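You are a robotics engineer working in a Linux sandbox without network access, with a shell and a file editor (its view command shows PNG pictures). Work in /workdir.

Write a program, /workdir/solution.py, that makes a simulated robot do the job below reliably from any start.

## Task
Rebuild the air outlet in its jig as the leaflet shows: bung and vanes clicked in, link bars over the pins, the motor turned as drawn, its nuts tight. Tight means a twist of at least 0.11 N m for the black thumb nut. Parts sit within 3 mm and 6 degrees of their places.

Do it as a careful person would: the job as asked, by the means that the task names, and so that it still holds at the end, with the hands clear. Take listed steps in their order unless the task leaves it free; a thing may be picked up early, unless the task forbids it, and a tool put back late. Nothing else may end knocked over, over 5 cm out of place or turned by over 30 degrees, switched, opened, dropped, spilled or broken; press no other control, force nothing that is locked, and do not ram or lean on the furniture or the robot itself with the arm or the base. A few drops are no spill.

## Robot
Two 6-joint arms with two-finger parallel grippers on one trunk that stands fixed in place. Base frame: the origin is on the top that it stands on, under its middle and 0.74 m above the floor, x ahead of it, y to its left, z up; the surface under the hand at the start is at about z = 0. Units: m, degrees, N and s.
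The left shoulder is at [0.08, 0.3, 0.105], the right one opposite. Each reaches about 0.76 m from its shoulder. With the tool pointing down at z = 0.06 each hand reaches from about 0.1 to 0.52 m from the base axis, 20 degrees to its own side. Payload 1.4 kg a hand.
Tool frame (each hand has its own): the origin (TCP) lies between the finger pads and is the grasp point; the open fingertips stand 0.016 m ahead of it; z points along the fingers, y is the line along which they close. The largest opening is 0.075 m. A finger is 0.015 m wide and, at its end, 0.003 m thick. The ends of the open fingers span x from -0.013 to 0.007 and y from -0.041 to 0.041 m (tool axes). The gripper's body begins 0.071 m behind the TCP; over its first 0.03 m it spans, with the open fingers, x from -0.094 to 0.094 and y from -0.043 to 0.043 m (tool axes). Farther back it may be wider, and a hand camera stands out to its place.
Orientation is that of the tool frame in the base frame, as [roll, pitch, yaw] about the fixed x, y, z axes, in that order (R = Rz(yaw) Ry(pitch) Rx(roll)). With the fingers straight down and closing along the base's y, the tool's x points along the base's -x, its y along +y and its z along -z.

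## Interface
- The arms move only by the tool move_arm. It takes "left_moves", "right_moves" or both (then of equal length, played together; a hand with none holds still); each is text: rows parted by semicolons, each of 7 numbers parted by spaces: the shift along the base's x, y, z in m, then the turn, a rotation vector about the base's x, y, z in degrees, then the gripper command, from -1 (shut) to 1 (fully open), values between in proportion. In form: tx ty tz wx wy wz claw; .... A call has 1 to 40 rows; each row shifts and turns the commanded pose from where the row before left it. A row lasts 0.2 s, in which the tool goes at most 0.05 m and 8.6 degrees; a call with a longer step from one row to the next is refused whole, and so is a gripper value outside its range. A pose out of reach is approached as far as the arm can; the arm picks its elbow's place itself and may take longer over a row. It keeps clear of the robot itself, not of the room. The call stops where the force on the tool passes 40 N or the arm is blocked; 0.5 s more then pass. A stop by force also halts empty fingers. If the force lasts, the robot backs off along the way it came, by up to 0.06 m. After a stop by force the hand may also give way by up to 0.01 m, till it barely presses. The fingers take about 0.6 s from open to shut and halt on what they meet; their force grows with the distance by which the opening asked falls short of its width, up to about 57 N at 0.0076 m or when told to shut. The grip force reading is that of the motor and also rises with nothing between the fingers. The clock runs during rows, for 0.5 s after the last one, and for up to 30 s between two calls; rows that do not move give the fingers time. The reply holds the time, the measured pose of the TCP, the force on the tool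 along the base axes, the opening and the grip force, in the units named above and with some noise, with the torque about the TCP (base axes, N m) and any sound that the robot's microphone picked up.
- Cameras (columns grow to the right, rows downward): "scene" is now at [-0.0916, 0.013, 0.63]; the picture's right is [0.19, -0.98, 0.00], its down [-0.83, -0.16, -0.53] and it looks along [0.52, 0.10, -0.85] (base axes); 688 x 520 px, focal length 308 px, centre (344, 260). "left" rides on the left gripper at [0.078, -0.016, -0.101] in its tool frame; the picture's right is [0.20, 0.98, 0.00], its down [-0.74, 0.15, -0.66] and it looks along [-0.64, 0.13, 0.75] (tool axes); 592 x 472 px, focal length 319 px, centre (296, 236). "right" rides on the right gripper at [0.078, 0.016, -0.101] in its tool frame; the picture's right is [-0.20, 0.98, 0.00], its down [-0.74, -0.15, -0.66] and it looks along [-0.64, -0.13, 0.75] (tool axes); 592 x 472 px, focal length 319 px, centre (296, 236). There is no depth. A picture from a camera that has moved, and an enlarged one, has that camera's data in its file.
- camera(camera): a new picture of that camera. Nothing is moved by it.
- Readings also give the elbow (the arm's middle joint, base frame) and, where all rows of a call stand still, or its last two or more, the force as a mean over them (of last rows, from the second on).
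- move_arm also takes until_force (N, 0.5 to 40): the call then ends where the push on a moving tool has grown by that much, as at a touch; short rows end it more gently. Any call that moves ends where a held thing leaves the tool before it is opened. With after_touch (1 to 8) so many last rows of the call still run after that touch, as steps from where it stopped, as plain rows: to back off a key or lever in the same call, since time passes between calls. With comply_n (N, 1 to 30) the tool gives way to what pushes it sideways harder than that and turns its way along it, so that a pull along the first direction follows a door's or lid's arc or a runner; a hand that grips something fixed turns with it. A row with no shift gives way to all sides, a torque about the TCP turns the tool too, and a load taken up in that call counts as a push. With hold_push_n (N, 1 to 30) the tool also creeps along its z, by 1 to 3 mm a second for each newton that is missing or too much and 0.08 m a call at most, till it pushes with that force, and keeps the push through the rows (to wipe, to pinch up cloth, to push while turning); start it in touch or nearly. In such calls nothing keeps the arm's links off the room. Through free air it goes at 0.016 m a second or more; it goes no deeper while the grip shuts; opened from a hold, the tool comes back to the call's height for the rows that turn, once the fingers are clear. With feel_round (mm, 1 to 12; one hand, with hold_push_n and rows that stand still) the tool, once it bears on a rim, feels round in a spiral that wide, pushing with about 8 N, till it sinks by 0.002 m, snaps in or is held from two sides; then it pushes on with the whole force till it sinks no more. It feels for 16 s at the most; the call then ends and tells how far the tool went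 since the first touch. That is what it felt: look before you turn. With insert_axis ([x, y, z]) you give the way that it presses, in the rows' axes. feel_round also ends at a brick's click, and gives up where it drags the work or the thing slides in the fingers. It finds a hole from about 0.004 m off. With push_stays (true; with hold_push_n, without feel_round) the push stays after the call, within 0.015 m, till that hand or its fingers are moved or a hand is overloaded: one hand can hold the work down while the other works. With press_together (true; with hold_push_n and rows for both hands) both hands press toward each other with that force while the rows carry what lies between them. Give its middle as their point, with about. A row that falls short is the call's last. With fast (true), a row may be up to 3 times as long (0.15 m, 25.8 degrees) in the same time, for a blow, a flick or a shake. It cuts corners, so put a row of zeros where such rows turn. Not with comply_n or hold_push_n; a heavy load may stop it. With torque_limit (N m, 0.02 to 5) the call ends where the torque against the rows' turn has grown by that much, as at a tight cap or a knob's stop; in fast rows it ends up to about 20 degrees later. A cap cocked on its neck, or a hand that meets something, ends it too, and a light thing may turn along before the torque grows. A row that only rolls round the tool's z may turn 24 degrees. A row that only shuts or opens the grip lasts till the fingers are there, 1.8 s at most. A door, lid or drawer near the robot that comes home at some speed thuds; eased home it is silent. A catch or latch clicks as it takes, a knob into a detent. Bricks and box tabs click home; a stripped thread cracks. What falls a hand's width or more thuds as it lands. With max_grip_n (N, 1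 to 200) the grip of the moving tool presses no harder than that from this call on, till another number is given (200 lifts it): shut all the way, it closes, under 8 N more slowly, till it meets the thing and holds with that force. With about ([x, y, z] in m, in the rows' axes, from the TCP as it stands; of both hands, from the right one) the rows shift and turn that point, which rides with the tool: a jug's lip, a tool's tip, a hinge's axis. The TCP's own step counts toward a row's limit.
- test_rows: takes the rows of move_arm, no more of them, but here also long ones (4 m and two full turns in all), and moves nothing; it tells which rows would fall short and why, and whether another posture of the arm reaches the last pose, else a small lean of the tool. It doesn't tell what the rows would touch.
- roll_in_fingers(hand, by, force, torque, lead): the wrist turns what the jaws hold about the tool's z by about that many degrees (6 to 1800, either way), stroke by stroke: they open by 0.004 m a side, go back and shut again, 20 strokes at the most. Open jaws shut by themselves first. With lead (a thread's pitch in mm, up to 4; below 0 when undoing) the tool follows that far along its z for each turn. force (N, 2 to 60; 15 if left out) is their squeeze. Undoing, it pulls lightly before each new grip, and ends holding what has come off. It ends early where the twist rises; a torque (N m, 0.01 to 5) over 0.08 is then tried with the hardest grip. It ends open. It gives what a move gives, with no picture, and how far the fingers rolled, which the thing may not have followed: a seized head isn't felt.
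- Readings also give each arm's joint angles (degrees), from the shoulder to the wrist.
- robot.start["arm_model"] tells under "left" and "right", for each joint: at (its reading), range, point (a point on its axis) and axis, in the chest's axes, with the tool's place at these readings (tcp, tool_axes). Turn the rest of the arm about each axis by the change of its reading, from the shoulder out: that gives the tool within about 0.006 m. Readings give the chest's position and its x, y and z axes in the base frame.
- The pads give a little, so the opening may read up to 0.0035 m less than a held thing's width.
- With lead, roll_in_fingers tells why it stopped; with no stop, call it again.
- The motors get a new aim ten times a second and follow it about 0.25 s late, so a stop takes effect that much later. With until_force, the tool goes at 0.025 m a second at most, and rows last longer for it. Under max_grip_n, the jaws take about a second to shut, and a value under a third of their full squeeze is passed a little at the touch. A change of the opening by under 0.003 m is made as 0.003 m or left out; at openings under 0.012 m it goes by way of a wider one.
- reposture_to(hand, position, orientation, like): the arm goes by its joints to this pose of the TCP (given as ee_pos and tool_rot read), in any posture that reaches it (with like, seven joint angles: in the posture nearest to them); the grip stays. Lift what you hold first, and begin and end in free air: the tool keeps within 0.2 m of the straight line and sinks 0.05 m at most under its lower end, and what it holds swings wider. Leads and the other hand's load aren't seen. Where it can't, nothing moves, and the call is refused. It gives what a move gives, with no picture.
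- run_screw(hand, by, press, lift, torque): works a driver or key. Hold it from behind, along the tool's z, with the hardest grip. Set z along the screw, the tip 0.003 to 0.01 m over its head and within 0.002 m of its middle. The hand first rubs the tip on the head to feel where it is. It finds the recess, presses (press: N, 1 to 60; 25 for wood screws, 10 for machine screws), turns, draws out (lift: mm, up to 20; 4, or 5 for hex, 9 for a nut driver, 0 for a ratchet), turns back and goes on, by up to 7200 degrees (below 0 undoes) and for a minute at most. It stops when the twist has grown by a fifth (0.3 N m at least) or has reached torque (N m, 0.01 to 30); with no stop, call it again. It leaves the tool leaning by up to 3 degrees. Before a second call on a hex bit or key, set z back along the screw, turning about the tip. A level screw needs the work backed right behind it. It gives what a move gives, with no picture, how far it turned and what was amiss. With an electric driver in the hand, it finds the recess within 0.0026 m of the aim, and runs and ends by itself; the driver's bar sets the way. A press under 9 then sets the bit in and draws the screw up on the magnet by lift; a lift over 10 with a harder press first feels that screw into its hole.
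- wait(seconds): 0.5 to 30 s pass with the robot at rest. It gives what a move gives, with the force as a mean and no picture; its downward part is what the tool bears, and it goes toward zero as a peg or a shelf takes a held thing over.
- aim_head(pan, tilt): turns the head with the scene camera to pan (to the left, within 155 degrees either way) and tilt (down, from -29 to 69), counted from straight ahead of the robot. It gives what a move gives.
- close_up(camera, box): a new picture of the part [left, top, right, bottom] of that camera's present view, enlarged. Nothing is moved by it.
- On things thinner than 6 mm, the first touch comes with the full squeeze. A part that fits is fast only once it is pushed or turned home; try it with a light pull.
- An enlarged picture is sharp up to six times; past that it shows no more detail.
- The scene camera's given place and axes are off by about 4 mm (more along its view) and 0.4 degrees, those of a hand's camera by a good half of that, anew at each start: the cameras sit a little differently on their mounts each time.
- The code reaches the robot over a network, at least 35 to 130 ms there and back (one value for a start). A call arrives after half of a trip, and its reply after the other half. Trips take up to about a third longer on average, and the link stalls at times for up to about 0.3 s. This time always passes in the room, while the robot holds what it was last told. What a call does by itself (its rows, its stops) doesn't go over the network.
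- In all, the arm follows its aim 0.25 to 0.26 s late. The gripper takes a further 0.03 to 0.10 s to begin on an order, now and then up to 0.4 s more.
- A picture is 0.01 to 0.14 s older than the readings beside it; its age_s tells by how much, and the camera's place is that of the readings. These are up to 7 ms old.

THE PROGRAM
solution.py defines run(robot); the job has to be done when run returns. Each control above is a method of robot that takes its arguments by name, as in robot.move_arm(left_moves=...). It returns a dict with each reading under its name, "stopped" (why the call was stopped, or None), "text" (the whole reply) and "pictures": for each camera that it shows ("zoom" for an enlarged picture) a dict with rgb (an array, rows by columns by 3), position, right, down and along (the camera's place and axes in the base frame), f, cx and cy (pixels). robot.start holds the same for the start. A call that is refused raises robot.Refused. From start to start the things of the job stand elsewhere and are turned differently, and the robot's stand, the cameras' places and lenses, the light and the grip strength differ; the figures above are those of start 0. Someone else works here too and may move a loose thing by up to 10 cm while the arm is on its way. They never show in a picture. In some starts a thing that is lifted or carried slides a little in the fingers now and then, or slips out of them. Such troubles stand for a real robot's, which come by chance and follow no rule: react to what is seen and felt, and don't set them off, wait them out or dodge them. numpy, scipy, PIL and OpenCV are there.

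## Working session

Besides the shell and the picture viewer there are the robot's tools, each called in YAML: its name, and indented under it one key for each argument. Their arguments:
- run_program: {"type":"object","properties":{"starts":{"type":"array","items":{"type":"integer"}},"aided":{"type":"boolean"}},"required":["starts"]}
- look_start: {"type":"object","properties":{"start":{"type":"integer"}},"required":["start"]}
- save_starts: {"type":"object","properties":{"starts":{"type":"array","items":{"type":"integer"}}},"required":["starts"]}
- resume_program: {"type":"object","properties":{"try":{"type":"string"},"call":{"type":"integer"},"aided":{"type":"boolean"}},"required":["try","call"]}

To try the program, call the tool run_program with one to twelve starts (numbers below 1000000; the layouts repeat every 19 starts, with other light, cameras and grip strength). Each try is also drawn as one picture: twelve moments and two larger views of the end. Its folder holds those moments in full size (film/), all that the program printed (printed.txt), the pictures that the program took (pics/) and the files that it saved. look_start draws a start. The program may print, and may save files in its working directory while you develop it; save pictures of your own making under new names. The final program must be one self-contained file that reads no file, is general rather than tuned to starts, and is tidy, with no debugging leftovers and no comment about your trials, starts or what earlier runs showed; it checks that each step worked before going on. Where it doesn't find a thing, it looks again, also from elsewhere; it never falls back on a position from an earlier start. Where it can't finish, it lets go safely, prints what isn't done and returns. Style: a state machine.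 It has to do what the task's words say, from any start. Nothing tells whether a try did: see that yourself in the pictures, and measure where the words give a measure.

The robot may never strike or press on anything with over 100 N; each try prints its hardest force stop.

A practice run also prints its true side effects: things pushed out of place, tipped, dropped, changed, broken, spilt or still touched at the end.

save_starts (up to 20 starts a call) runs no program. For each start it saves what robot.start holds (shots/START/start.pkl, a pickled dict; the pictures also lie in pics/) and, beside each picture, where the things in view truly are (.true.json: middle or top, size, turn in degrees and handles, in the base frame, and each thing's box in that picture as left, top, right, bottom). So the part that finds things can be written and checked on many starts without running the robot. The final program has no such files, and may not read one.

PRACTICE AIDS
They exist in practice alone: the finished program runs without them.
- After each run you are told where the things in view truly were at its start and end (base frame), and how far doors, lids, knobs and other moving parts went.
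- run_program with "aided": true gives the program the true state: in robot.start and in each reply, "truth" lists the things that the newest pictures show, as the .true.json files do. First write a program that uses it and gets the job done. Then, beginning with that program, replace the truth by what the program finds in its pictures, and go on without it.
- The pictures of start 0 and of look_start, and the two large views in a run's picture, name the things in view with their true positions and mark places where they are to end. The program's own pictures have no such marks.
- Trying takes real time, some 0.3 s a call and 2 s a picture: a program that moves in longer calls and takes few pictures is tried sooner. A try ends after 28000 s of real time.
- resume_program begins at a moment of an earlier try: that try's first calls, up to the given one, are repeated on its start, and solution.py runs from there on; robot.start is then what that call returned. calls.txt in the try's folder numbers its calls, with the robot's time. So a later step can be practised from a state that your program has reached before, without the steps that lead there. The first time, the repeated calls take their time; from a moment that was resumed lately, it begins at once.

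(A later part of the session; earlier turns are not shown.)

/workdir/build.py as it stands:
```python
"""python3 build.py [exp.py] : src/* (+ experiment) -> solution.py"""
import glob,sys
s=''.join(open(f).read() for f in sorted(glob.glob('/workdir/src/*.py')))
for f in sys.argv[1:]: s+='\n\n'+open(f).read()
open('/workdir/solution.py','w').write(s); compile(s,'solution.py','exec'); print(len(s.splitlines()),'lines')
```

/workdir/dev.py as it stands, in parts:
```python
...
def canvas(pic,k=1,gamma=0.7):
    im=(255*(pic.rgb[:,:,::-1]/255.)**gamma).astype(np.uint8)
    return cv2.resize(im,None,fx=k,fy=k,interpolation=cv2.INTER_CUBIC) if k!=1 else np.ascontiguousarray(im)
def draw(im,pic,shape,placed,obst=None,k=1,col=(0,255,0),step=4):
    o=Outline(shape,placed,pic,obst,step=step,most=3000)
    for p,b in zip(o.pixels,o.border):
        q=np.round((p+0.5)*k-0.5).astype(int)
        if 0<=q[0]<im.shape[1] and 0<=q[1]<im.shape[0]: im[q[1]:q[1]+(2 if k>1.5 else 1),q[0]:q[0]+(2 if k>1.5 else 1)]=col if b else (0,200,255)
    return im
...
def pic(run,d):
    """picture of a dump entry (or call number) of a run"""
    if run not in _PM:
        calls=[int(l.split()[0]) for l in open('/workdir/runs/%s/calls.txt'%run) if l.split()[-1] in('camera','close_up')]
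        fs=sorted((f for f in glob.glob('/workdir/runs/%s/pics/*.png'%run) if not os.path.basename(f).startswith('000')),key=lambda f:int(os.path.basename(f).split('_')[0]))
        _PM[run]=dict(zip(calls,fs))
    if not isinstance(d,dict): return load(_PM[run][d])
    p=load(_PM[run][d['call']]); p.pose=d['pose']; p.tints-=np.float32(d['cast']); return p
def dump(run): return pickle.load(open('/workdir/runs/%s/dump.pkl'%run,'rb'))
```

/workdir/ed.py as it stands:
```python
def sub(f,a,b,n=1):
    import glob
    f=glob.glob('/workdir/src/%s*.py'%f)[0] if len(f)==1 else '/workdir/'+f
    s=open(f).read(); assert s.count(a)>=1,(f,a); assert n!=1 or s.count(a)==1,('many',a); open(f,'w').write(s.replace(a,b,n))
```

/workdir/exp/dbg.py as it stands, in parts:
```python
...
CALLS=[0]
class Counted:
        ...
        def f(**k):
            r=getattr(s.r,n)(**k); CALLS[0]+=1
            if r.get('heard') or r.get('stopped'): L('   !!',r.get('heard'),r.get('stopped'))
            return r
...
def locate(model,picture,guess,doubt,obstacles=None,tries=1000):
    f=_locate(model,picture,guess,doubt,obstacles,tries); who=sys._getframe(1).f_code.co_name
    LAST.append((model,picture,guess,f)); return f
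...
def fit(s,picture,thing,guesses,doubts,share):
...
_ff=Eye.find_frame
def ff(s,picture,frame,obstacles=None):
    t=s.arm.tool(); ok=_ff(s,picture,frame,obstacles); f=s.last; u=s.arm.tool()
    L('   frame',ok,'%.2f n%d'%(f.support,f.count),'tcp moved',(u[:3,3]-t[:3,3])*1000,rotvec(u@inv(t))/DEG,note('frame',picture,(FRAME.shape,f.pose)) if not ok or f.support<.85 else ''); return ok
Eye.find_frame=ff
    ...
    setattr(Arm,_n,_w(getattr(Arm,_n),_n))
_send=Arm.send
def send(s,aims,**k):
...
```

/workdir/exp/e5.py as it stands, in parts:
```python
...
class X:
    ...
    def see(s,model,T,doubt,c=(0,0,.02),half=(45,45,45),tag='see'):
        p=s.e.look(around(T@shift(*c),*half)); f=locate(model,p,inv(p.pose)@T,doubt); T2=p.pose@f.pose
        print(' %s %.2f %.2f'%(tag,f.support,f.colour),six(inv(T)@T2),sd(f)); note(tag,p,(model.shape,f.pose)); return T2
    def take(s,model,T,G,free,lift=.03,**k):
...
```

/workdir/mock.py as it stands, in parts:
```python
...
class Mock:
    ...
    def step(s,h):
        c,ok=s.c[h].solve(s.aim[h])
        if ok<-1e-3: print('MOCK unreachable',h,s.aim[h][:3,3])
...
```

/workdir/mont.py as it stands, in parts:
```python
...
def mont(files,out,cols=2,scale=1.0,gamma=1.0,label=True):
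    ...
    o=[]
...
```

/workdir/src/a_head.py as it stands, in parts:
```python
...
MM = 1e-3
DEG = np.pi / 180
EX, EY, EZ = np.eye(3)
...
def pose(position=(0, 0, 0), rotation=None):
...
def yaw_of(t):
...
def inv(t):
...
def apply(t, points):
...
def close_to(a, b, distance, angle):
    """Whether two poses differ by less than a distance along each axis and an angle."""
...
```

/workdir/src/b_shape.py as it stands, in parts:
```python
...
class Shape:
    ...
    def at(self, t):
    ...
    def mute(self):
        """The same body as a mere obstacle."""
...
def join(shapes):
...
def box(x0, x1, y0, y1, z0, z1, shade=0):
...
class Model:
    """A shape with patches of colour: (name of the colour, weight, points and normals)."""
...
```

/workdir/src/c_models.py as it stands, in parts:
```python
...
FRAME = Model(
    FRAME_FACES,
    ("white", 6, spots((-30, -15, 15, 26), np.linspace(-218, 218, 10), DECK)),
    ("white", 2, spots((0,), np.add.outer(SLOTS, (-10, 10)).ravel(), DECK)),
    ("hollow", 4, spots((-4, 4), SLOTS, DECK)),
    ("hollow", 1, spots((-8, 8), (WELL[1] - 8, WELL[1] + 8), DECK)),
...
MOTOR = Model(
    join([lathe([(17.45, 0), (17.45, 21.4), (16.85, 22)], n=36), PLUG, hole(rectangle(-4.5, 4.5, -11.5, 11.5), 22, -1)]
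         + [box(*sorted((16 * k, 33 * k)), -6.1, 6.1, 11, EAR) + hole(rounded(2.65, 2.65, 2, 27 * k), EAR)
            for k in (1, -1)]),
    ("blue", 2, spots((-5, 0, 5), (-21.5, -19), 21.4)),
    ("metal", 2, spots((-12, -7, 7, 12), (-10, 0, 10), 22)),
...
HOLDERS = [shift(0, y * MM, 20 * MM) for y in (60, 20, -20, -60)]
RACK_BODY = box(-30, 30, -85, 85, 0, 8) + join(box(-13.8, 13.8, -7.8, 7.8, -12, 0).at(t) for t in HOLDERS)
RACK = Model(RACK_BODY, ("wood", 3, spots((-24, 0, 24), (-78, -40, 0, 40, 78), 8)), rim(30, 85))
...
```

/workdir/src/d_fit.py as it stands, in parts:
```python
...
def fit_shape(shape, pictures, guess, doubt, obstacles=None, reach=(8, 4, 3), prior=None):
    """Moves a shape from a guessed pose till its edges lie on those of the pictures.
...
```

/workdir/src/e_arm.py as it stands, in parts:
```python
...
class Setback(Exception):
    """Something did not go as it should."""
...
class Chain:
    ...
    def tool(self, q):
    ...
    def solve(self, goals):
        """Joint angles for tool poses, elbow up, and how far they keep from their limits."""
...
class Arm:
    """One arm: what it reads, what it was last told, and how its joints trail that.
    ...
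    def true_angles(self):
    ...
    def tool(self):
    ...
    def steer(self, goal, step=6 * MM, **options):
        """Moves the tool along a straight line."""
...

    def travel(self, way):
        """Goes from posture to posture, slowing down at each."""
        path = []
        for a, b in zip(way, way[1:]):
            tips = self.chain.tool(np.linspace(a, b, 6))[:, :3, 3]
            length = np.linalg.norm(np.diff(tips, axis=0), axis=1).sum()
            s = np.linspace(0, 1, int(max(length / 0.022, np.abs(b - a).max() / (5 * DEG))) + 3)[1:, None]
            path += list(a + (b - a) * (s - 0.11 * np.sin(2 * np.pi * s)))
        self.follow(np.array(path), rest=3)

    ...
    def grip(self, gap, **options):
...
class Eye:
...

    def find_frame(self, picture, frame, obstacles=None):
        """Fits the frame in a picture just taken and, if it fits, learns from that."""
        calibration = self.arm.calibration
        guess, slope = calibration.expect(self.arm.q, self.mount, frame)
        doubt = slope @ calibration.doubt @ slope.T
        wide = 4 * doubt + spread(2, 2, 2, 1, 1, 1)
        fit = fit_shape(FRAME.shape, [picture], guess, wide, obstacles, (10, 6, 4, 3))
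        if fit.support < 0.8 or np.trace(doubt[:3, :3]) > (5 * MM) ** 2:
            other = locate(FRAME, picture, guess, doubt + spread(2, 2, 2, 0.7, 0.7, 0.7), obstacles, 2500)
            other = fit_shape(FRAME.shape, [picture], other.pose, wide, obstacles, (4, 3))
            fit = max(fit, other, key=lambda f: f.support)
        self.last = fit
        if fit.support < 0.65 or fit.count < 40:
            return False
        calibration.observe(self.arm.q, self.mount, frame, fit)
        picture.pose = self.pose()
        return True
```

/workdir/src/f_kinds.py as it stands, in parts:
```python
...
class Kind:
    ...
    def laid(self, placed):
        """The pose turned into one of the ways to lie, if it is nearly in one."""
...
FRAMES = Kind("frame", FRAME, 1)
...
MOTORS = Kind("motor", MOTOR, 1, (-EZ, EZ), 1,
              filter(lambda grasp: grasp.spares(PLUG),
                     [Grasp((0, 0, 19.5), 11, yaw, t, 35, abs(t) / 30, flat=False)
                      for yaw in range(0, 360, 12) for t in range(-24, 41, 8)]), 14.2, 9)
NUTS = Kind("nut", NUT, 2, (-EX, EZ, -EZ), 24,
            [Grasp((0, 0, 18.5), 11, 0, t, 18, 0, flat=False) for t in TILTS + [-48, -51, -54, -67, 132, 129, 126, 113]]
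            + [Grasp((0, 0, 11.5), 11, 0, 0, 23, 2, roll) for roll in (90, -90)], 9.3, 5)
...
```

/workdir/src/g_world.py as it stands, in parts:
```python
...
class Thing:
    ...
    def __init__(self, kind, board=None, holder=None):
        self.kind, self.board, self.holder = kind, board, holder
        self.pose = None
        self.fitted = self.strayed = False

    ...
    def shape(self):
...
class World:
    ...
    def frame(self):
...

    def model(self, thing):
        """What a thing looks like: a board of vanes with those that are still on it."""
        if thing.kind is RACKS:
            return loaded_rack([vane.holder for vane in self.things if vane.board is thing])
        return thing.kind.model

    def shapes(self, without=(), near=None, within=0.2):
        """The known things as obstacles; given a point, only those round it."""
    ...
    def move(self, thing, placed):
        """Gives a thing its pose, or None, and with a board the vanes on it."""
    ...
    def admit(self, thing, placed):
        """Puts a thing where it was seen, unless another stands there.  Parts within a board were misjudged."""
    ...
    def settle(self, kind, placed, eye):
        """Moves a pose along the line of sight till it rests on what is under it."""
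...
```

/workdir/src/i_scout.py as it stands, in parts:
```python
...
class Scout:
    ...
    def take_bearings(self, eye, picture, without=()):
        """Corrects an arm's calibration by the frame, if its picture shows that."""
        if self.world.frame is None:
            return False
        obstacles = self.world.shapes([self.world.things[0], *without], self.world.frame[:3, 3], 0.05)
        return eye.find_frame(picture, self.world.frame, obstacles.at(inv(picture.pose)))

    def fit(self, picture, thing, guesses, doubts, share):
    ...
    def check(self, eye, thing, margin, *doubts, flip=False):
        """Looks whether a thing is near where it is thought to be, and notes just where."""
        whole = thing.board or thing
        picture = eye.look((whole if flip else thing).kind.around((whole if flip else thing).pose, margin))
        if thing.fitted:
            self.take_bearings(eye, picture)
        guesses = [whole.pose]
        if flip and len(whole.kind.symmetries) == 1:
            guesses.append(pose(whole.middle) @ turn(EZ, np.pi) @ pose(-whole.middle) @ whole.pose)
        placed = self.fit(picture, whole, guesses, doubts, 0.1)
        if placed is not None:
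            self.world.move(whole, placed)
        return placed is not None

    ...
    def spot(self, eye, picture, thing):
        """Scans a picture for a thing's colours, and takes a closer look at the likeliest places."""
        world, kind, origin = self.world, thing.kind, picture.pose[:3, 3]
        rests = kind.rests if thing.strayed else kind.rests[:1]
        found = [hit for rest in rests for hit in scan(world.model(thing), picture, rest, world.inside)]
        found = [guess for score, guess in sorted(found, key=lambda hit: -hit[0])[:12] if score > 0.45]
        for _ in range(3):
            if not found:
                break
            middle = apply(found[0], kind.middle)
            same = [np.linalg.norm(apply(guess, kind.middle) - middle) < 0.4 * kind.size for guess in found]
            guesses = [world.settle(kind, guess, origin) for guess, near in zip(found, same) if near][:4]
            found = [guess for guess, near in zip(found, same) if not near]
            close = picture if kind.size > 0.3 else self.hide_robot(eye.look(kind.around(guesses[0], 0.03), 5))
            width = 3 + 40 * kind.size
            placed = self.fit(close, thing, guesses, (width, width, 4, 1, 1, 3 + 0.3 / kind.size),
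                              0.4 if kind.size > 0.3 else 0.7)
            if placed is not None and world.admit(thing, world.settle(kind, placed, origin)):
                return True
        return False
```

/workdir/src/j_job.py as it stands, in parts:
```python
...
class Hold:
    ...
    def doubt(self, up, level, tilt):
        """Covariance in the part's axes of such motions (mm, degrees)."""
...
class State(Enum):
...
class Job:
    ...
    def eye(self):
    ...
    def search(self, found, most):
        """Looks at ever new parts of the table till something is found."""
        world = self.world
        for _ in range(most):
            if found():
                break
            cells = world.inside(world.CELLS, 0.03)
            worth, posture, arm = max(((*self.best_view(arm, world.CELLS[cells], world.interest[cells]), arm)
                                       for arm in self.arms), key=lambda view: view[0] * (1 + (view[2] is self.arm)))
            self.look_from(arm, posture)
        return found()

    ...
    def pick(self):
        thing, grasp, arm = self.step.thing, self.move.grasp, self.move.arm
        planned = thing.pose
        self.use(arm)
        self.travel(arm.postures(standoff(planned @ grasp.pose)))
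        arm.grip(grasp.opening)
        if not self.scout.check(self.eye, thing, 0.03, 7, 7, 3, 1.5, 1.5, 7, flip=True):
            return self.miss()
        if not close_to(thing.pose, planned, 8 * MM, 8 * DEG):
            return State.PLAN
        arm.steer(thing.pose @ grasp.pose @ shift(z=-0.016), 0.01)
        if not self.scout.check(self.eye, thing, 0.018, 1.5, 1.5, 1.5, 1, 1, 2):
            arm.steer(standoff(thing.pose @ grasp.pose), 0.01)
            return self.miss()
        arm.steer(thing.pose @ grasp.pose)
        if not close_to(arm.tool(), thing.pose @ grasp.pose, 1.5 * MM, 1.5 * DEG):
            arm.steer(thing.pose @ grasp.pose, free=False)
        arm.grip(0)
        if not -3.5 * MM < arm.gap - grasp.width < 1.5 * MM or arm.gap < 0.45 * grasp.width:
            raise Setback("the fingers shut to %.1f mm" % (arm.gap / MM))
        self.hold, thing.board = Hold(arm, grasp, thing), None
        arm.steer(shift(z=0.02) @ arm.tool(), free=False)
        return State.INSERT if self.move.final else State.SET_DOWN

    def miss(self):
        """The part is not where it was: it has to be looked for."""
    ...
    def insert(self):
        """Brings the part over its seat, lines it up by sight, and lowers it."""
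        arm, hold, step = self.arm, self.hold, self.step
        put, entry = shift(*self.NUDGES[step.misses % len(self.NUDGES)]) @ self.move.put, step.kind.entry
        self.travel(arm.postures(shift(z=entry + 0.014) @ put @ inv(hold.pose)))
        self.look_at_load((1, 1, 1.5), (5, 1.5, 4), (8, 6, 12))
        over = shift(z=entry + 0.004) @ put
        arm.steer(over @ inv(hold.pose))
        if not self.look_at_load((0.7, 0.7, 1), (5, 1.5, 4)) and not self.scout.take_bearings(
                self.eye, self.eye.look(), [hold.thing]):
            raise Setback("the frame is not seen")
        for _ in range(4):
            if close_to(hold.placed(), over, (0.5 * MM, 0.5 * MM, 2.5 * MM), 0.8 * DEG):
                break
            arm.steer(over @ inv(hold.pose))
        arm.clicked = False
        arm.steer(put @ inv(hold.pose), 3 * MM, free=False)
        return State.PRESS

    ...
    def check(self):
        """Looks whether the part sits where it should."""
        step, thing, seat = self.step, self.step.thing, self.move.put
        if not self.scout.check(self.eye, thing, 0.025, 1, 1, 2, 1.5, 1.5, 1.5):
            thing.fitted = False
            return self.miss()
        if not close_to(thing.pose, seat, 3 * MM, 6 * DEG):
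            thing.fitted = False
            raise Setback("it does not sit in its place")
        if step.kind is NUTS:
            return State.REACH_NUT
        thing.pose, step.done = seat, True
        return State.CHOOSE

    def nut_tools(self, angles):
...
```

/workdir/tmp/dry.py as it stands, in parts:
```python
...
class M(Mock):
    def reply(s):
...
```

View /workdir/tmp/m.png

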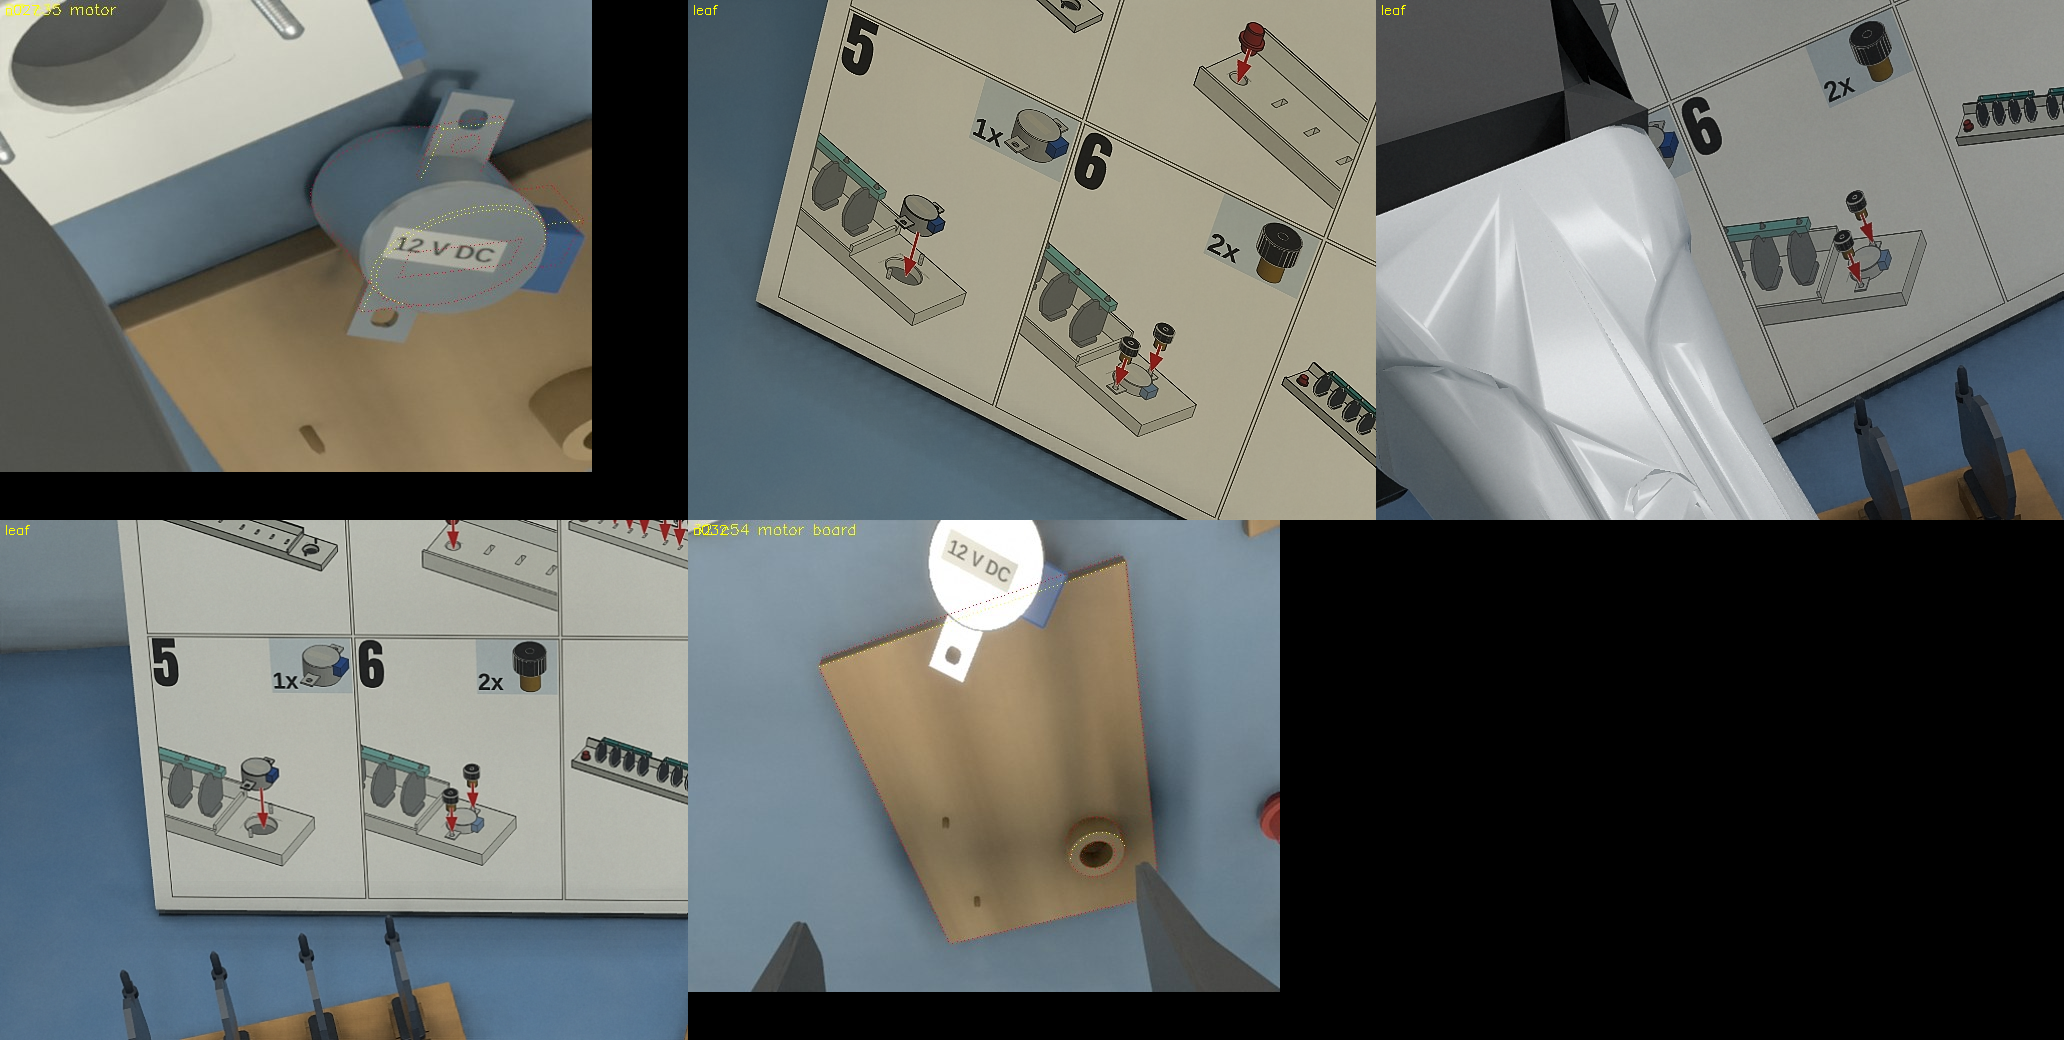

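```bash
cd /workdir && python3 - <<'E'
from ed import sub
sub('c',"RACK_BODY = box(-30, 30, -85, 85, 0, 8) + join(box(-13.8, 13.8, -7.8, 7.8, -12, 0).at(t) for t in HOLDERS)",
 "RACK_BODY = box(-30, 30, -85, 85, 0, 8) + join(box(-13.8, 13.8, -7.8, 7.8, -12, 0).mute().at(t) for t in HOLDERS)")
sub('e','''    def find_frame(self, picture, frame, obstacles=None):
        """Fits the frame in a picture just taken and, if it fits, learns from that."""''','''    def find_frame(self, picture, model, frame, obstacles):
        """Fits the frame in a picture just taken and, if it fits, learns from that."""''')
sub('e',"fit = fit_shape(FRAME.shape, [picture], guess,","fit = fit_shape(model.shape, [picture], guess,")
sub('e',"other = locate(FRAME, picture","other = locate(model, picture")
sub('e',"other = fit_shape(FRAME.shape, [picture], other.pose","other = fit_shape(model.shape, [picture], other.pose")
sub('i','''        if self.world.frame is None:
            return False
        obstacles = self.world.shapes([self.world.things[0], *without], self.world.frame[:3, 3], 0.05)
        return eye.find_frame(picture, self.world.frame, obstacles.at(inv(picture.pose)))
''','''        world = self.world
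        if world.frame is None:
            return False
        obstacles = world.shapes([world.things[0], *world.clicked_in(), *without], world.frame[:3, 3], 0.3)
        return eye.find_frame(picture, world.model(world.things[0]), world.frame, obstacles.at(inv(picture.pose)))
''')
sub('g','''    def model(self, thing):
        """What a thing looks like: a board of vanes with those that are still on it."""
''','''    def clicked_in(self):
        return [thing for thing in self.things if thing.fast]

    def model(self, thing):
        """What a thing looks like: the frame with what is fast in it, a board with the vanes still on it."""
        if thing.kind is FRAMES and self.clicked_in():
            parts = join(part.shape() for part in self.clicked_in()).at(inv(thing.pose))
            return Model(FRAME.shape + parts, *FRAME.patches)
''')
sub('g',"self.fitted = self.strayed = False","self.fitted = self.fast = self.strayed = False")
sub('i','''            width = 3 + 40 * kind.size
            placed = self.fit(close, thing, guesses, (width, width, 4, 1, 1, 3 + 0.3 / kind.size),
                              0.4 if kind.size > 0.3 else 0.7)
            if placed is not None and world.admit(thing, world.settle(kind, placed, origin)):
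                return True
''','''            width, swivel, share = 3 + 40 * kind.size, 3 + 0.3 / kind.size, 0.4 if kind.size > 0.3 else 0.7
            for tilt in (1, 12) if kind.grasps else (1,):
                placed = self.fit(close, thing, guesses, (width, width, 4, tilt, tilt, swivel), share)
                if placed is not None and world.admit(thing, world.settle(kind, placed, origin)):
                    return True
''')
sub('exp/dbg.py',"def ff(s,picture,frame,obstacles=None):\n    t=s.arm.tool(); ok=_ff(s,picture,frame,obstacles)","def ff(s,picture,model,frame,obstacles=None):\n    t=s.arm.tool(); ok=_ff(s,picture,model,frame,obstacles)")
sub('exp/dbg.py',"(FRAME.shape,f.pose)","(model.shape,f.pose)")
E
cat > t1.py <<'E'
from dev import *
import time
run='021_start11'; D=dump(run)
o=[]
for d in D:
    if d['what']=='fit' and d['kind']=='motor' and d['call']==35:
        p=pic(run,d)
        for tries in (1000,3000):
          for g in d['guesses']:
            t=time.time(); f=locate(MOTOR,p,inv(p.pose)@g,MOTORS.doubt(g,5.6,5.6,4,12,12,8),tries=tries); T=p.pose@f.pose
            print(tries,'%.2f %.2f'%(f.support,f.colour),apply(T,MOTORS.middle)*1000,np.arccos(T[2,2])/DEG,yaw_of(g)/DEG,time.time()-t); o.append(draw(canvas(p),p,MOTOR.shape,f.pose))
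mont(o,'tmp/m.png',4,.7)
E
python3 t1.py
```

```text
1000 0.70 0.94 [ 304.2  -341.2    15.31] 17.96906726757361 65.60647952563255 0.7078142166137695
1000 0.16 0.86 [ 306.59 -365.35    8.13] 19.089806127073082 117.33180170855493 0.36678433418273926
1000 0.29 0.74 [ 304.67 -339.26   15.41] 17.666123784009375 88.6680682409099 0.3981590270996094
1000 0.34 0.50 [ 303.5  -351.5    11.32] 19.417847387700608 8.50127057759228 0.22187256813049316
3000 0.71 0.94 [ 304.2  -341.22   15.31] 17.970719228882842 65.60647952563255 0.9200513362884521
3000 0.17 0.86 [ 306.35 -360.63    8.67] 10.427935884136264 117.33180170855493 0.8074054718017578
3000 0.29 0.74 [ 304.71 -339.19   15.38] 17.7085173468786 88.6680682409099 0.5642518997192383
3000 0.34 0.50 [ 303.51 -351.38   11.38] 19.344603528588237 8.50127057759228 1.0593297481536865
```

```bash
cd /workdir && python3 - <<'E'
from ed import sub
sub('j','''        arm.steer(thing.pose @ grasp.pose)
        if not close_to(arm.tool(), thing.pose @ grasp.pose, 1.5 * MM, 1.5 * DEG):
            arm.steer(thing.pose @ grasp.pose, free=False)
        arm.grip(0)
''','''        arm.approach(thing.pose @ grasp.pose, 0.012 * arm.tool()[:3, 2], 1.8 * MM, 2 * DEG)
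        if not close_to(arm.tool(), thing.pose @ grasp.pose, 3.5 * MM, 4 * DEG):
            raise Setback("the hand does not get round it")
        arm.grip(0)
''')
sub('e','''    def travel(self, way):''','''    def approach(self, goal, run_up, distance, angle, tries=3):
        """Steers to a pose.  Joints stick in small moves, so a miss is mended with a new run-up."""
        for k in range(tries):
            if close_to(self.tool(), goal, distance, angle):
                break
            if np.linalg.norm(goal[:3, 3] - self.tool()[:3, 3]) < 0.6 * np.linalg.norm(run_up) or k:
                self.steer(pose(-run_up) @ goal)
            self.steer(goal)

    def travel(self, way):''')
sub('j','''        for _ in range(4):
            if close_to(hold.placed(), over, (0.5 * MM, 0.5 * MM, 2.5 * MM), 0.8 * DEG):
                break
            arm.steer(over @ inv(hold.pose))
''','''        arm.approach(over @ inv(hold.pose), -0.009 * EZ, np.array([0.9, 0.7, 3.5]) * MM, 1 * DEG)
''')
sub('j','''        if not self.scout.check(self.eye, thing, 0.025, 1, 1, 2, 1.5, 1.5, 1.5):
            thing.fitted = False
            return self.miss()
        if not close_to(thing.pose, seat, 3 * MM, 6 * DEG):
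            thing.fitted = False
            raise Setback("it does not sit in its place")
        if step.kind is NUTS:
            return State.REACH_NUT
        thing.pose, step.done = seat, True
        return State.CHOOSE
''','''        clicked = step.kind.clicks and self.arm.clicked
        for margin in (0.025, 0.07):
            seen = self.scout.check(self.eye, thing, margin, 1, 1, 2, 1.5, 1.5, 1.5)
            if seen and close_to(thing.pose, seat, 3 * MM, 6 * DEG):
                break
        else:
            thing.fitted = clicked
            if not clicked and not seen:
                return self.miss()
            if not clicked:
                raise Setback("it does not sit in its place")
            print("%s: it clicked in, but the picture does not bear that out" % step.name)
        if step.kind is NUTS:
            return State.REACH_NUT
        thing.pose, thing.fast, step.done = seat, step.kind.clicks, True
        return State.CHOOSE
''')
sub('i','''        if placed is not None:
            self.world.move(whole, placed)
''','''        if placed is not None:
            self.world.move(whole, placed if thing.fitted or thing.board else thing.kind.laid(placed))
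''')
sub('j',"0.03, 7, 7, 3, 1.5, 1.5, 7, flip=True)","0.03, 7, 7, 4, 3, 3, 7, flip=True)")
sub('exp/dbg.py',"_send=Arm.send","""_follow=Arm.follow
def follow(s,path,rest=2,free=True,**k):
    q0=s.q.copy(); b=s.true_angles(); lag=s.lag.copy(); a0=s.motors.solve(s.aim)[0]
    _follow(s,path,rest,free,**k); DUMP.append(dict(what='follow',call=CALLS[0],side=s.side,q0=q0,begin=b,path=np.array(path),lag=lag,a0=a0,aim=s.motors.solve(s.aim)[0],q=s.q.copy(),true=s.true_angles(),free=free,state=STATE[0],F=s.reply[s.side+'_ft_force']))
Arm.follow=follow
_send=Arm.send""")
E
python3 build.py exp/dbg.py; cat tmp/dry.py; timeout 500 python3 tmp/dry.py 6 | tail -30
```

```text
2222 lines
"""whole job on the kinematic mock, perception replaced by truth"""
import sys; sys.path.insert(0,'tmp')
import dev; from truth import *
from mock import Mock
import time
def desc(m,T):
    z=T[:3,2]; return '%s(%d,%d l%d)'%(m.arm.side[0],*(T[:2,3]*1000),np.degrees(np.arccos(-z[2])))
class M(Mock):
    def reply(s):
        r=Mock.reply(s); j=getattr(s,'job',None)
        for h in s.c:
            if s.g[h]==-1 and j: r[h+'_finger_gap']=(j.move.grasp.width-.001) if not j.step.thing.fitted or j.hold else .017
            r[h+'_wrist_torque']=[0,0,.05+.4*(getattr(j,'strokes',0)>1)]
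        r['heard']='snap' if j and j.hold and j.hold.placed()[2,3]<j.move.put[2,3]+.0002 else None
        return r
    def move_arm(s,**k):
        s.calls+=1; r=Mock.move_arm(s,**k)
        if 'torque_limit' in k and s.job.strokes>1:
            r['stopped']='the torque grew; the commanded pose is now the measured one'; h=s.job.arm.side; s.aim[h]=s.c[h].tool(s.q[h]); s.job.step.thing.pose=shift(z=-.0035)@s.job.seat
        return r
for n in map(int,sys.argv[1:]):
    r=M(n); r.calls=0; j=r.job=Job(r); fill(j.world,n); out=['%d:'%n]
    j.steps=[s for k,s in enumerate(j.steps) if sum(t.kind is s.kind for t in j.steps[:k])<len(j.world.known(s.kind))]
    Scout.survey=lambda s,e:True; Scout.check=lambda s,e,t,*a,**k:(t.fitted and a[1]==1 and setattr(t,'pose',j.move.put)) or True; Job.look_at_load=lambda *a:True; Eye.find_mount=lambda s:True
    j.search=lambda f,m:True
    pick=j.pick
    def p():
        m=j.move; th=j.step.thing
        if th.kind is VANES: out.append('v%s%d c%.1f'%(m.arm.side[0],np.degrees(np.arccos(-m.grasp.pose[2,2])),m.cost))
        else: out.append('| %s %s>%s c%.1f'%(th.kind.name[:2],desc(m,th.pose@m.grasp.pose),desc(m,m.put@m.grasp.pose)[1:],m.cost))
        return pick()
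    j.pick=p; t0=time.time(); j.run(); print(' '.join(out),'t%.0f sim%.0f calls %d'%(time.time()-t0,r.t,r.calls))
The outlet is rebuilt.
6: | bu l(182,-194 l14)>(306,210 l14) c2.6 vl10 c0.2 vl10 c0.3 vl10 c0.5 vl14 c0.7 vr14 c0.9 vr10 c0.6 vr10 c0.4 vr10 c0.4 | li l(371,409 l4)>(335,117 l4) c0.2 | li l(321,402 l14)>(335,-48 l14) c1.2 | mo r(153,-382 l7)>(317,-174 l7) c1.8 | nu r(525,-385 l36)>(345,-181 l54) c3.0 | nu r(293,-421 l36)>(282,-170 l54) c1.4 t14 sim470 calls 236
```

run_program:
  starts: [6,11,13,15,16]

```text
start 6: the program ran to its end; ended at 969 s after 603 calls; force stops 0; side effects: none; picture: runs/022_start6/film.png
truly, at the start (base frame, m): link bar middle [0.323, 0.397, 0.021], turned -79.0 degrees; link bar middle [0.372, 0.406, 0.021], turned -79.0 degrees; swing motor middle [0.152, -0.381, 0.011], turned 113.0 degrees; air vane middle [0.42, 0.205, 0.042], turned -83.0 degrees; air vane middle [0.425, 0.165, 0.042], turned -83.0 degrees; air vane middle [0.43, 0.126, 0.042], turned -83.0 degrees; air vane middle [0.435, 0.086, 0.042], turned -83.0 degrees; air vane middle [0.447, -0.122, 0.042], turned -88.0 degrees; air vane middle [0.448, -0.162, 0.042], turned -88.0 degrees; air vane middle [0.449, -0.202, 0.042], turned -88.0 degrees; air vane middle [0.45, -0.242, 0.042], turned -88.0 degrees; black thumb nut middle [0.291, -0.435, 0.017], turned -101.0 degrees; black thumb nut middle [0.531, -0.398, 0.009], turned -64.0 degrees; drain bung middle [0.18, -0.197, 0.013], turned -155.0 degrees; motor board middle [0.343, -0.37, 0.01], turned -90.0 degrees; link board middle [0.347, 0.401, 0.009], turned -79.0 degrees
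truly, at the end (base frame, m): link bar middle [0.323, 0.397, 0.021], turned -79.0 degrees; link bar middle [0.372, 0.406, 0.021], turned -79.0 degrees; swing motor middle [0.152, -0.381, 0.011], turned 113.0 degrees; air vane middle [0.314, 0.17, 0.044], turned -90.0 degrees; air vane middle [0.314, 0.132, 0.044], turned -90.0 degrees; air vane middle [0.314, 0.094, 0.044], turned -90.0 degrees; air vane middle [0.436, 0.086, 0.042], turned -83.0 degrees; air vane middle [0.447, -0.122, 0.042], turned -88.0 degrees; air vane middle [0.448, -0.162, 0.042], turned -88.0 degrees; air vane middle [0.449, -0.202, 0.042], turned -88.0 degrees; air vane middle [0.45, -0.242, 0.042], turned -88.0 degrees; black thumb nut middle [0.291, -0.435, 0.017], turned -101.0 degrees; black thumb nut middle [0.531, -0.398, 0.009], turned -64.0 degrees; drain bung middle [0.306, 0.208, 0.024], turned -52.0 degrees; link board middle [0.347, 0.401, 0.009], turned -79.0 degrees; motor board middle [0.343, -0.37, 0.01], turned -90.0 degrees
vane 4: it is not where it was
vane 4: it is not where it was
vane 4: it is not where it was
vane 4: it is not where it was
vane 4: it is not where it was
vane 4: it is not where it was
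vane 4: it is not where it was
vane 4: it is not where it was
vane 4: it is not where it was
vane 4: it is not where it was
vane 4: it is not where it was
vane 4: it is not where it was
vane 4: it is not where it was
vane 4: it is not where it was
vane 4: it is not where it was
vane 4: it is not where it was
Not done: vane 4, vane 5, vane 6, vane 7, vane 8, link bar 1, link bar 2, motor, nut 1, nut 2
calls 603 real 1374

start 11: the program did not end by itself; ended at 25711 s after 20572 calls; force stops 0; side effects: none; picture: runs/022_start11/film.png
truly, at the start (base frame, m): link bar middle [0.234, 0.343, 0.021], turned -74.0 degrees; link bar middle [0.282, 0.357, 0.021], turned -74.0 degrees; swing motor middle [0.307, -0.333, 0.016], turned -39.0 degrees; air vane middle [0.372, 0.1, 0.042], turned -83.0 degrees; air vane middle [0.376, 0.061, 0.042], turned -83.0 degrees; air vane middle [0.381, 0.021, 0.042], turned -83.0 degrees; air vane middle [0.385, -0.019, 0.042], turned -83.0 degrees; air vane middle [0.397, -0.204, 0.042], turned -84.0 degrees; air vane middle [0.401, -0.244, 0.042], turned -84.0 degrees; air vane middle [0.405, -0.284, 0.042], turned -84.0 degrees; air vane middle [0.409, -0.323, 0.042], turned -84.0 degrees; black thumb nut middle [0.091, -0.428, 0.009], turned -4.0 degrees; black thumb nut middle [0.425, -0.549, 0.009], turned -36.0 degrees; drain bung middle [0.404, -0.462, 0.013], turned -21.0 degrees; vane board middle [0.407, -0.263, 0.01], turned -84.0 degrees; link board middle [0.258, 0.35, 0.009], turned -74.0 degrees
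truly, at the end (base frame, m): link bar middle [0.234, 0.343, 0.021], turned -74.0 degrees; link bar middle [0.282, 0.357, 0.021], turned -74.0 degrees; swing motor middle [0.307, -0.333, 0.016], turned -39.0 degrees; air vane middle [0.372, 0.1, 0.042], turned -83.0 degrees; air vane middle [0.376, 0.061, 0.042], turned -83.0 degrees; air vane middle [0.381, 0.021, 0.042], turned -83.0 degrees; air vane middle [0.385, -0.019, 0.042], turned -83.0 degrees; air vane middle [0.397, -0.204, 0.042], turned -84.0 degrees; air vane middle [0.401, -0.244, 0.042], turned -84.0 degrees; air vane middle [0.405, -0.284, 0.042], turned -84.0 degrees; air vane middle [0.409, -0.323, 0.042], turned -84.0 degrees; black thumb nut middle [0.091, -0.428, 0.009], turned -4.0 degrees; black thumb nut middle [0.425, -0.549, 0.009], turned -36.0 degrees; drain bung middle [0.404, -0.462, 0.013], turned -21.0 degrees; motor board middle [0.293, -0.42, 0.01], turned -90.0 degrees; vane board middle [0.407, -0.263, 0.01], turned -84.0 degrees

start 13: the program ran to its end; ended at 615 s after 281 calls; force stops 0; side effects: none; picture: runs/022_start13/film.png
truly, at the start (base frame, m): link bar middle [0.297, 0.283, 0.021], turned -91.0 degrees; link bar middle [0.347, 0.281, 0.021], turned -91.0 degrees; swing motor middle [0.558, -0.482, 0.011], turned 140.0 degrees; air vane middle [0.458, 0.184, 0.042], turned -100.0 degrees; air vane middle [0.451, 0.145, 0.042], turned -100.0 degrees; air vane middle [0.444, 0.105, 0.042], turned -100.0 degrees; air vane middle [0.437, 0.066, 0.042], turned -100.0 degrees; air vane middle [0.432, -0.135, 0.042], turned -75.0 degrees; air vane middle [0.443, -0.173, 0.042], turned -75.0 degrees; air vane middle [0.453, -0.212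, 0.042], turned -75.0 degrees; air vane middle [0.464, -0.25, 0.042], turned -75.0 degrees; black thumb nut middle [0.237, -0.366, 0.009], turned -115.0 degrees; drain bung middle [0.333, -0.462, 0.021], turned -133.0 degrees; link board middle [0.322, 0.282, 0.009], turned -91.0 degrees; vane board middle [0.452, -0.191, 0.01], turned -75.0 degrees; vane board middle [0.451, 0.124, 0.01], turned -100.0 degrees
truly, at the end (base frame, m): link bar middle [0.297, 0.283, 0.021], turned -91.0 degrees; link bar middle [0.347, 0.281, 0.021], turned -91.0 degrees; swing motor middle [0.558, -0.482, 0.011], turned 140.0 degrees; air vane middle [0.444, 0.105, 0.042], turned -100.0 degrees; air vane middle [0.437, 0.066, 0.042], turned -100.0 degrees; air vane middle [0.432, -0.135, 0.042], turned -75.0 degrees; air vane middle [0.443, -0.173, 0.042], turned -75.0 degrees; air vane middle [0.453, -0.212, 0.042], turned -75.0 degrees; air vane middle [0.464, -0.25, 0.042], turned -75.0 degrees; black thumb nut middle [0.242, -0.465, 0.009], turned -52.0 degrees; black thumb nut middle [0.237, -0.366, 0.009], turned -115.0 degrees; drain bung middle [0.144, 0.021, 0.011], turned 123.0 degrees; link board middle [0.322, 0.282, 0.009], turned -91.0 degrees; motor board middle [0.343, -0.47, 0.01], turned -90.0 degrees; vane board middle [0.452, -0.191, 0.01], turned -75.0 degrees; outlet frame middle [0.318, -0.095, 0.022], turned -90.0 degrees
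drain bung, press: stopped in row 4 (right hand): the arm was blocked; the commanded pose is now the measured one
drain bung, press: it stands 6 mm over its seat
drain bung, release: stopped in row 7 (right hand): the arm was blocked; the commanded pose is now the measured one
drain bung, pick: the hand does not get round it
drain bung, pick: the hand does not get round it
drain bung: it is not where it was
drain bung, pick: the fingers shut to 20.4 mm
drain bung, recover: stopped in row 7 (right hand): the arm was blocked; the commanded pose is now the measured one
drain bung, plan: no hand can bring it to its place
Not done: drain bung, vane 1, vane 2, vane 3, vane 4, vane 5, vane 6, vane 7, vane 8, link bar 1, link bar 2, motor, nut 1, nut 2
calls 281 real 958

start 15: the program ran to its end; ended at 1893 s after 812 calls; force stops 0; side effects: none; picture: runs/022_start15/film.png
truly, at the start (base frame, m): link bar middle [0.203, 0.423, 0.021], turned -98.0 degrees; link bar middle [0.253, 0.416, 0.021], turned -98.0 degrees; swing motor middle [0.192, -0.314, 0.011], turned -72.0 degrees; air vane middle [0.431, 0.275, 0.042], turned -88.0 degrees; air vane middle [0.432, 0.235, 0.042], turned -88.0 degrees; air vane middle [0.433, 0.195, 0.042], turned -88.0 degrees; air vane middle [0.434, 0.156, 0.042], turned -88.0 degrees; air vane middle [0.421, -0.123, 0.042], turned -98.0 degrees; air vane middle [0.416, -0.162, 0.042], turned -98.0 degrees; air vane middle [0.411, -0.202, 0.042], turned -98.0 degrees; air vane middle [0.405, -0.242, 0.042], turned -98.0 degrees; black thumb nut middle [0.521, -0.243, 0.009], turned 44.0 degrees; black thumb nut middle [0.293, -0.506, 0.009], turned -10.0 degrees; drain bung middle [0.14, -0.118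, 0.013], turned -109.0 degrees; vane board middle [0.436, 0.216, 0.01], turned -88.0 degrees; motor board middle [0.343, -0.37, 0.01], turned -90.0 degrees
truly, at the end (base frame, m): link bar middle [0.335, 0.112, 0.065], turned 90.0 degrees; link bar middle [0.335, -0.054, 0.065], turned 90.0 degrees; swing motor middle [0.318, -0.175, 0.021], turned -90.0 degrees; air vane middle [0.314, 0.17, 0.044], turned -90.0 degrees; air vane middle [0.314, 0.132, 0.044], turned -90.0 degrees; air vane middle [0.314, 0.094, 0.044], turned -90.0 degrees; air vane middle [0.314, 0.056, 0.044], turned -90.0 degrees; air vane middle [0.314, 0.002, 0.044], turned -90.0 degrees; air vane middle [0.314, -0.036, 0.044], turned -90.0 degrees; air vane middle [0.314, -0.074, 0.044], turned -90.0 degrees; air vane middle [0.314, -0.112, 0.044], turned -90.0 degrees; black thumb nut middle [0.345, -0.173, 0.038], turned -104.0 degrees; drain bung middle [0.306, 0.208, 0.024], turned 1.0 degrees; motor board middle [0.343, -0.37, 0.01], turned -90.0 degrees; link board middle [0.228, 0.42, 0.009], turned -98.0 degrees; vane board middle [0.417, -0.183, 0.01], turned -97.0 degrees
drain bung, press: it stands 9 mm over its seat
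drain bung, press: it stands 9 mm over its seat
vane 4: it is not where it was
vane 4: it is not where it was
vane 8, press: it stands 8 mm over its seat
vane 8, press: it stands 8 mm over its seat
vane 8, press: it stands 9 mm over its seat
vane 8, press: it stands 9 mm over its seat
link bar 2, press: it stands 11 mm over its seat
motor, press: it stands 10 mm over its seat
nut 1: it is not where it was
nut 1: it is not where it was
nut 1, find: it is not found
nut 1, find: it is not found
nut 1, find: it is not found
nut 1, find: it is not found
nut 1, find: it is not found
nut 1, find: it is not found
nut 1, find: it is not found
Not done: nut 1, nut 2
calls 812 real 2303

start 16: the program did not end by itself; ended at 31971 s after 14992 calls; force stops 0; side effects: none; picture: runs/022_start16/film.png
truly, at the start (base frame, m): link bar middle [0.279, 0.404, 0.021], turned -79.0 degrees; link bar middle [0.328, 0.413, 0.021], turned -79.0 degrees; swing motor middle [0.536, -0.194, 0.011], turned 58.0 degrees; air vane middle [0.368, 0.259, 0.042], turned -87.0 degrees; air vane middle [0.37, 0.219, 0.042], turned -87.0 degrees; air vane middle [0.372, 0.179, 0.042], turned -87.0 degrees; air vane middle [0.375, 0.139, 0.042], turned -87.0 degrees; air vane middle [0.376, -0.123, 0.042], turned -84.0 degrees; air vane middle [0.38, -0.162, 0.042], turned -84.0 degrees; air vane middle [0.384, -0.202, 0.042], turned -84.0 degrees; air vane middle [0.388, -0.242, 0.042], turned -84.0 degrees; black thumb nut middle [0.345, -0.332, 0.009], turned -19.0 degrees; black thumb nut middle [0.445, -0.464, 0.009], turned -22.0 degrees; vane board middle [0.375, 0.2, 0.01], turned -87.0 degrees; vane board middle [0.386, -0.182, 0.01], turned -84.0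 degrees; link board middle [0.303, 0.409, 0.009], turned -79.0 degrees
truly, at the end (base frame, m): link bar middle [0.279, 0.404, 0.021], turned -79.0 degrees; link bar middle [0.328, 0.413, 0.021], turned -79.0 degrees; swing motor middle [0.536, -0.194, 0.011], turned 58.0 degrees; air vane middle [0.368, 0.259, 0.042], turned -87.0 degrees; air vane middle [0.37, 0.219, 0.042], turned -87.0 degrees; air vane middle [0.372, 0.179, 0.042], turned -87.0 degrees; air vane middle [0.375, 0.139, 0.042], turned -87.0 degrees; air vane middle [0.376, -0.123, 0.042], turned -84.0 degrees; air vane middle [0.38, -0.162, 0.042], turned -84.0 degrees; air vane middle [0.384, -0.202, 0.042], turned -84.0 degrees; air vane middle [0.388, -0.242, 0.042], turned -84.0 degrees; black thumb nut middle [0.345, -0.332, 0.009], turned -19.0 degrees; black thumb nut middle [0.445, -0.464, 0.009], turned -22.0 degrees; drain bung middle [0.195, -0.346, 0.021], turned 72.0 degrees; motor board middle [0.208, -0.338, 0.01], turned -118.0 degrees; vane board middle [0.386, -0.182, 0.01], turned -84.0 degrees
```

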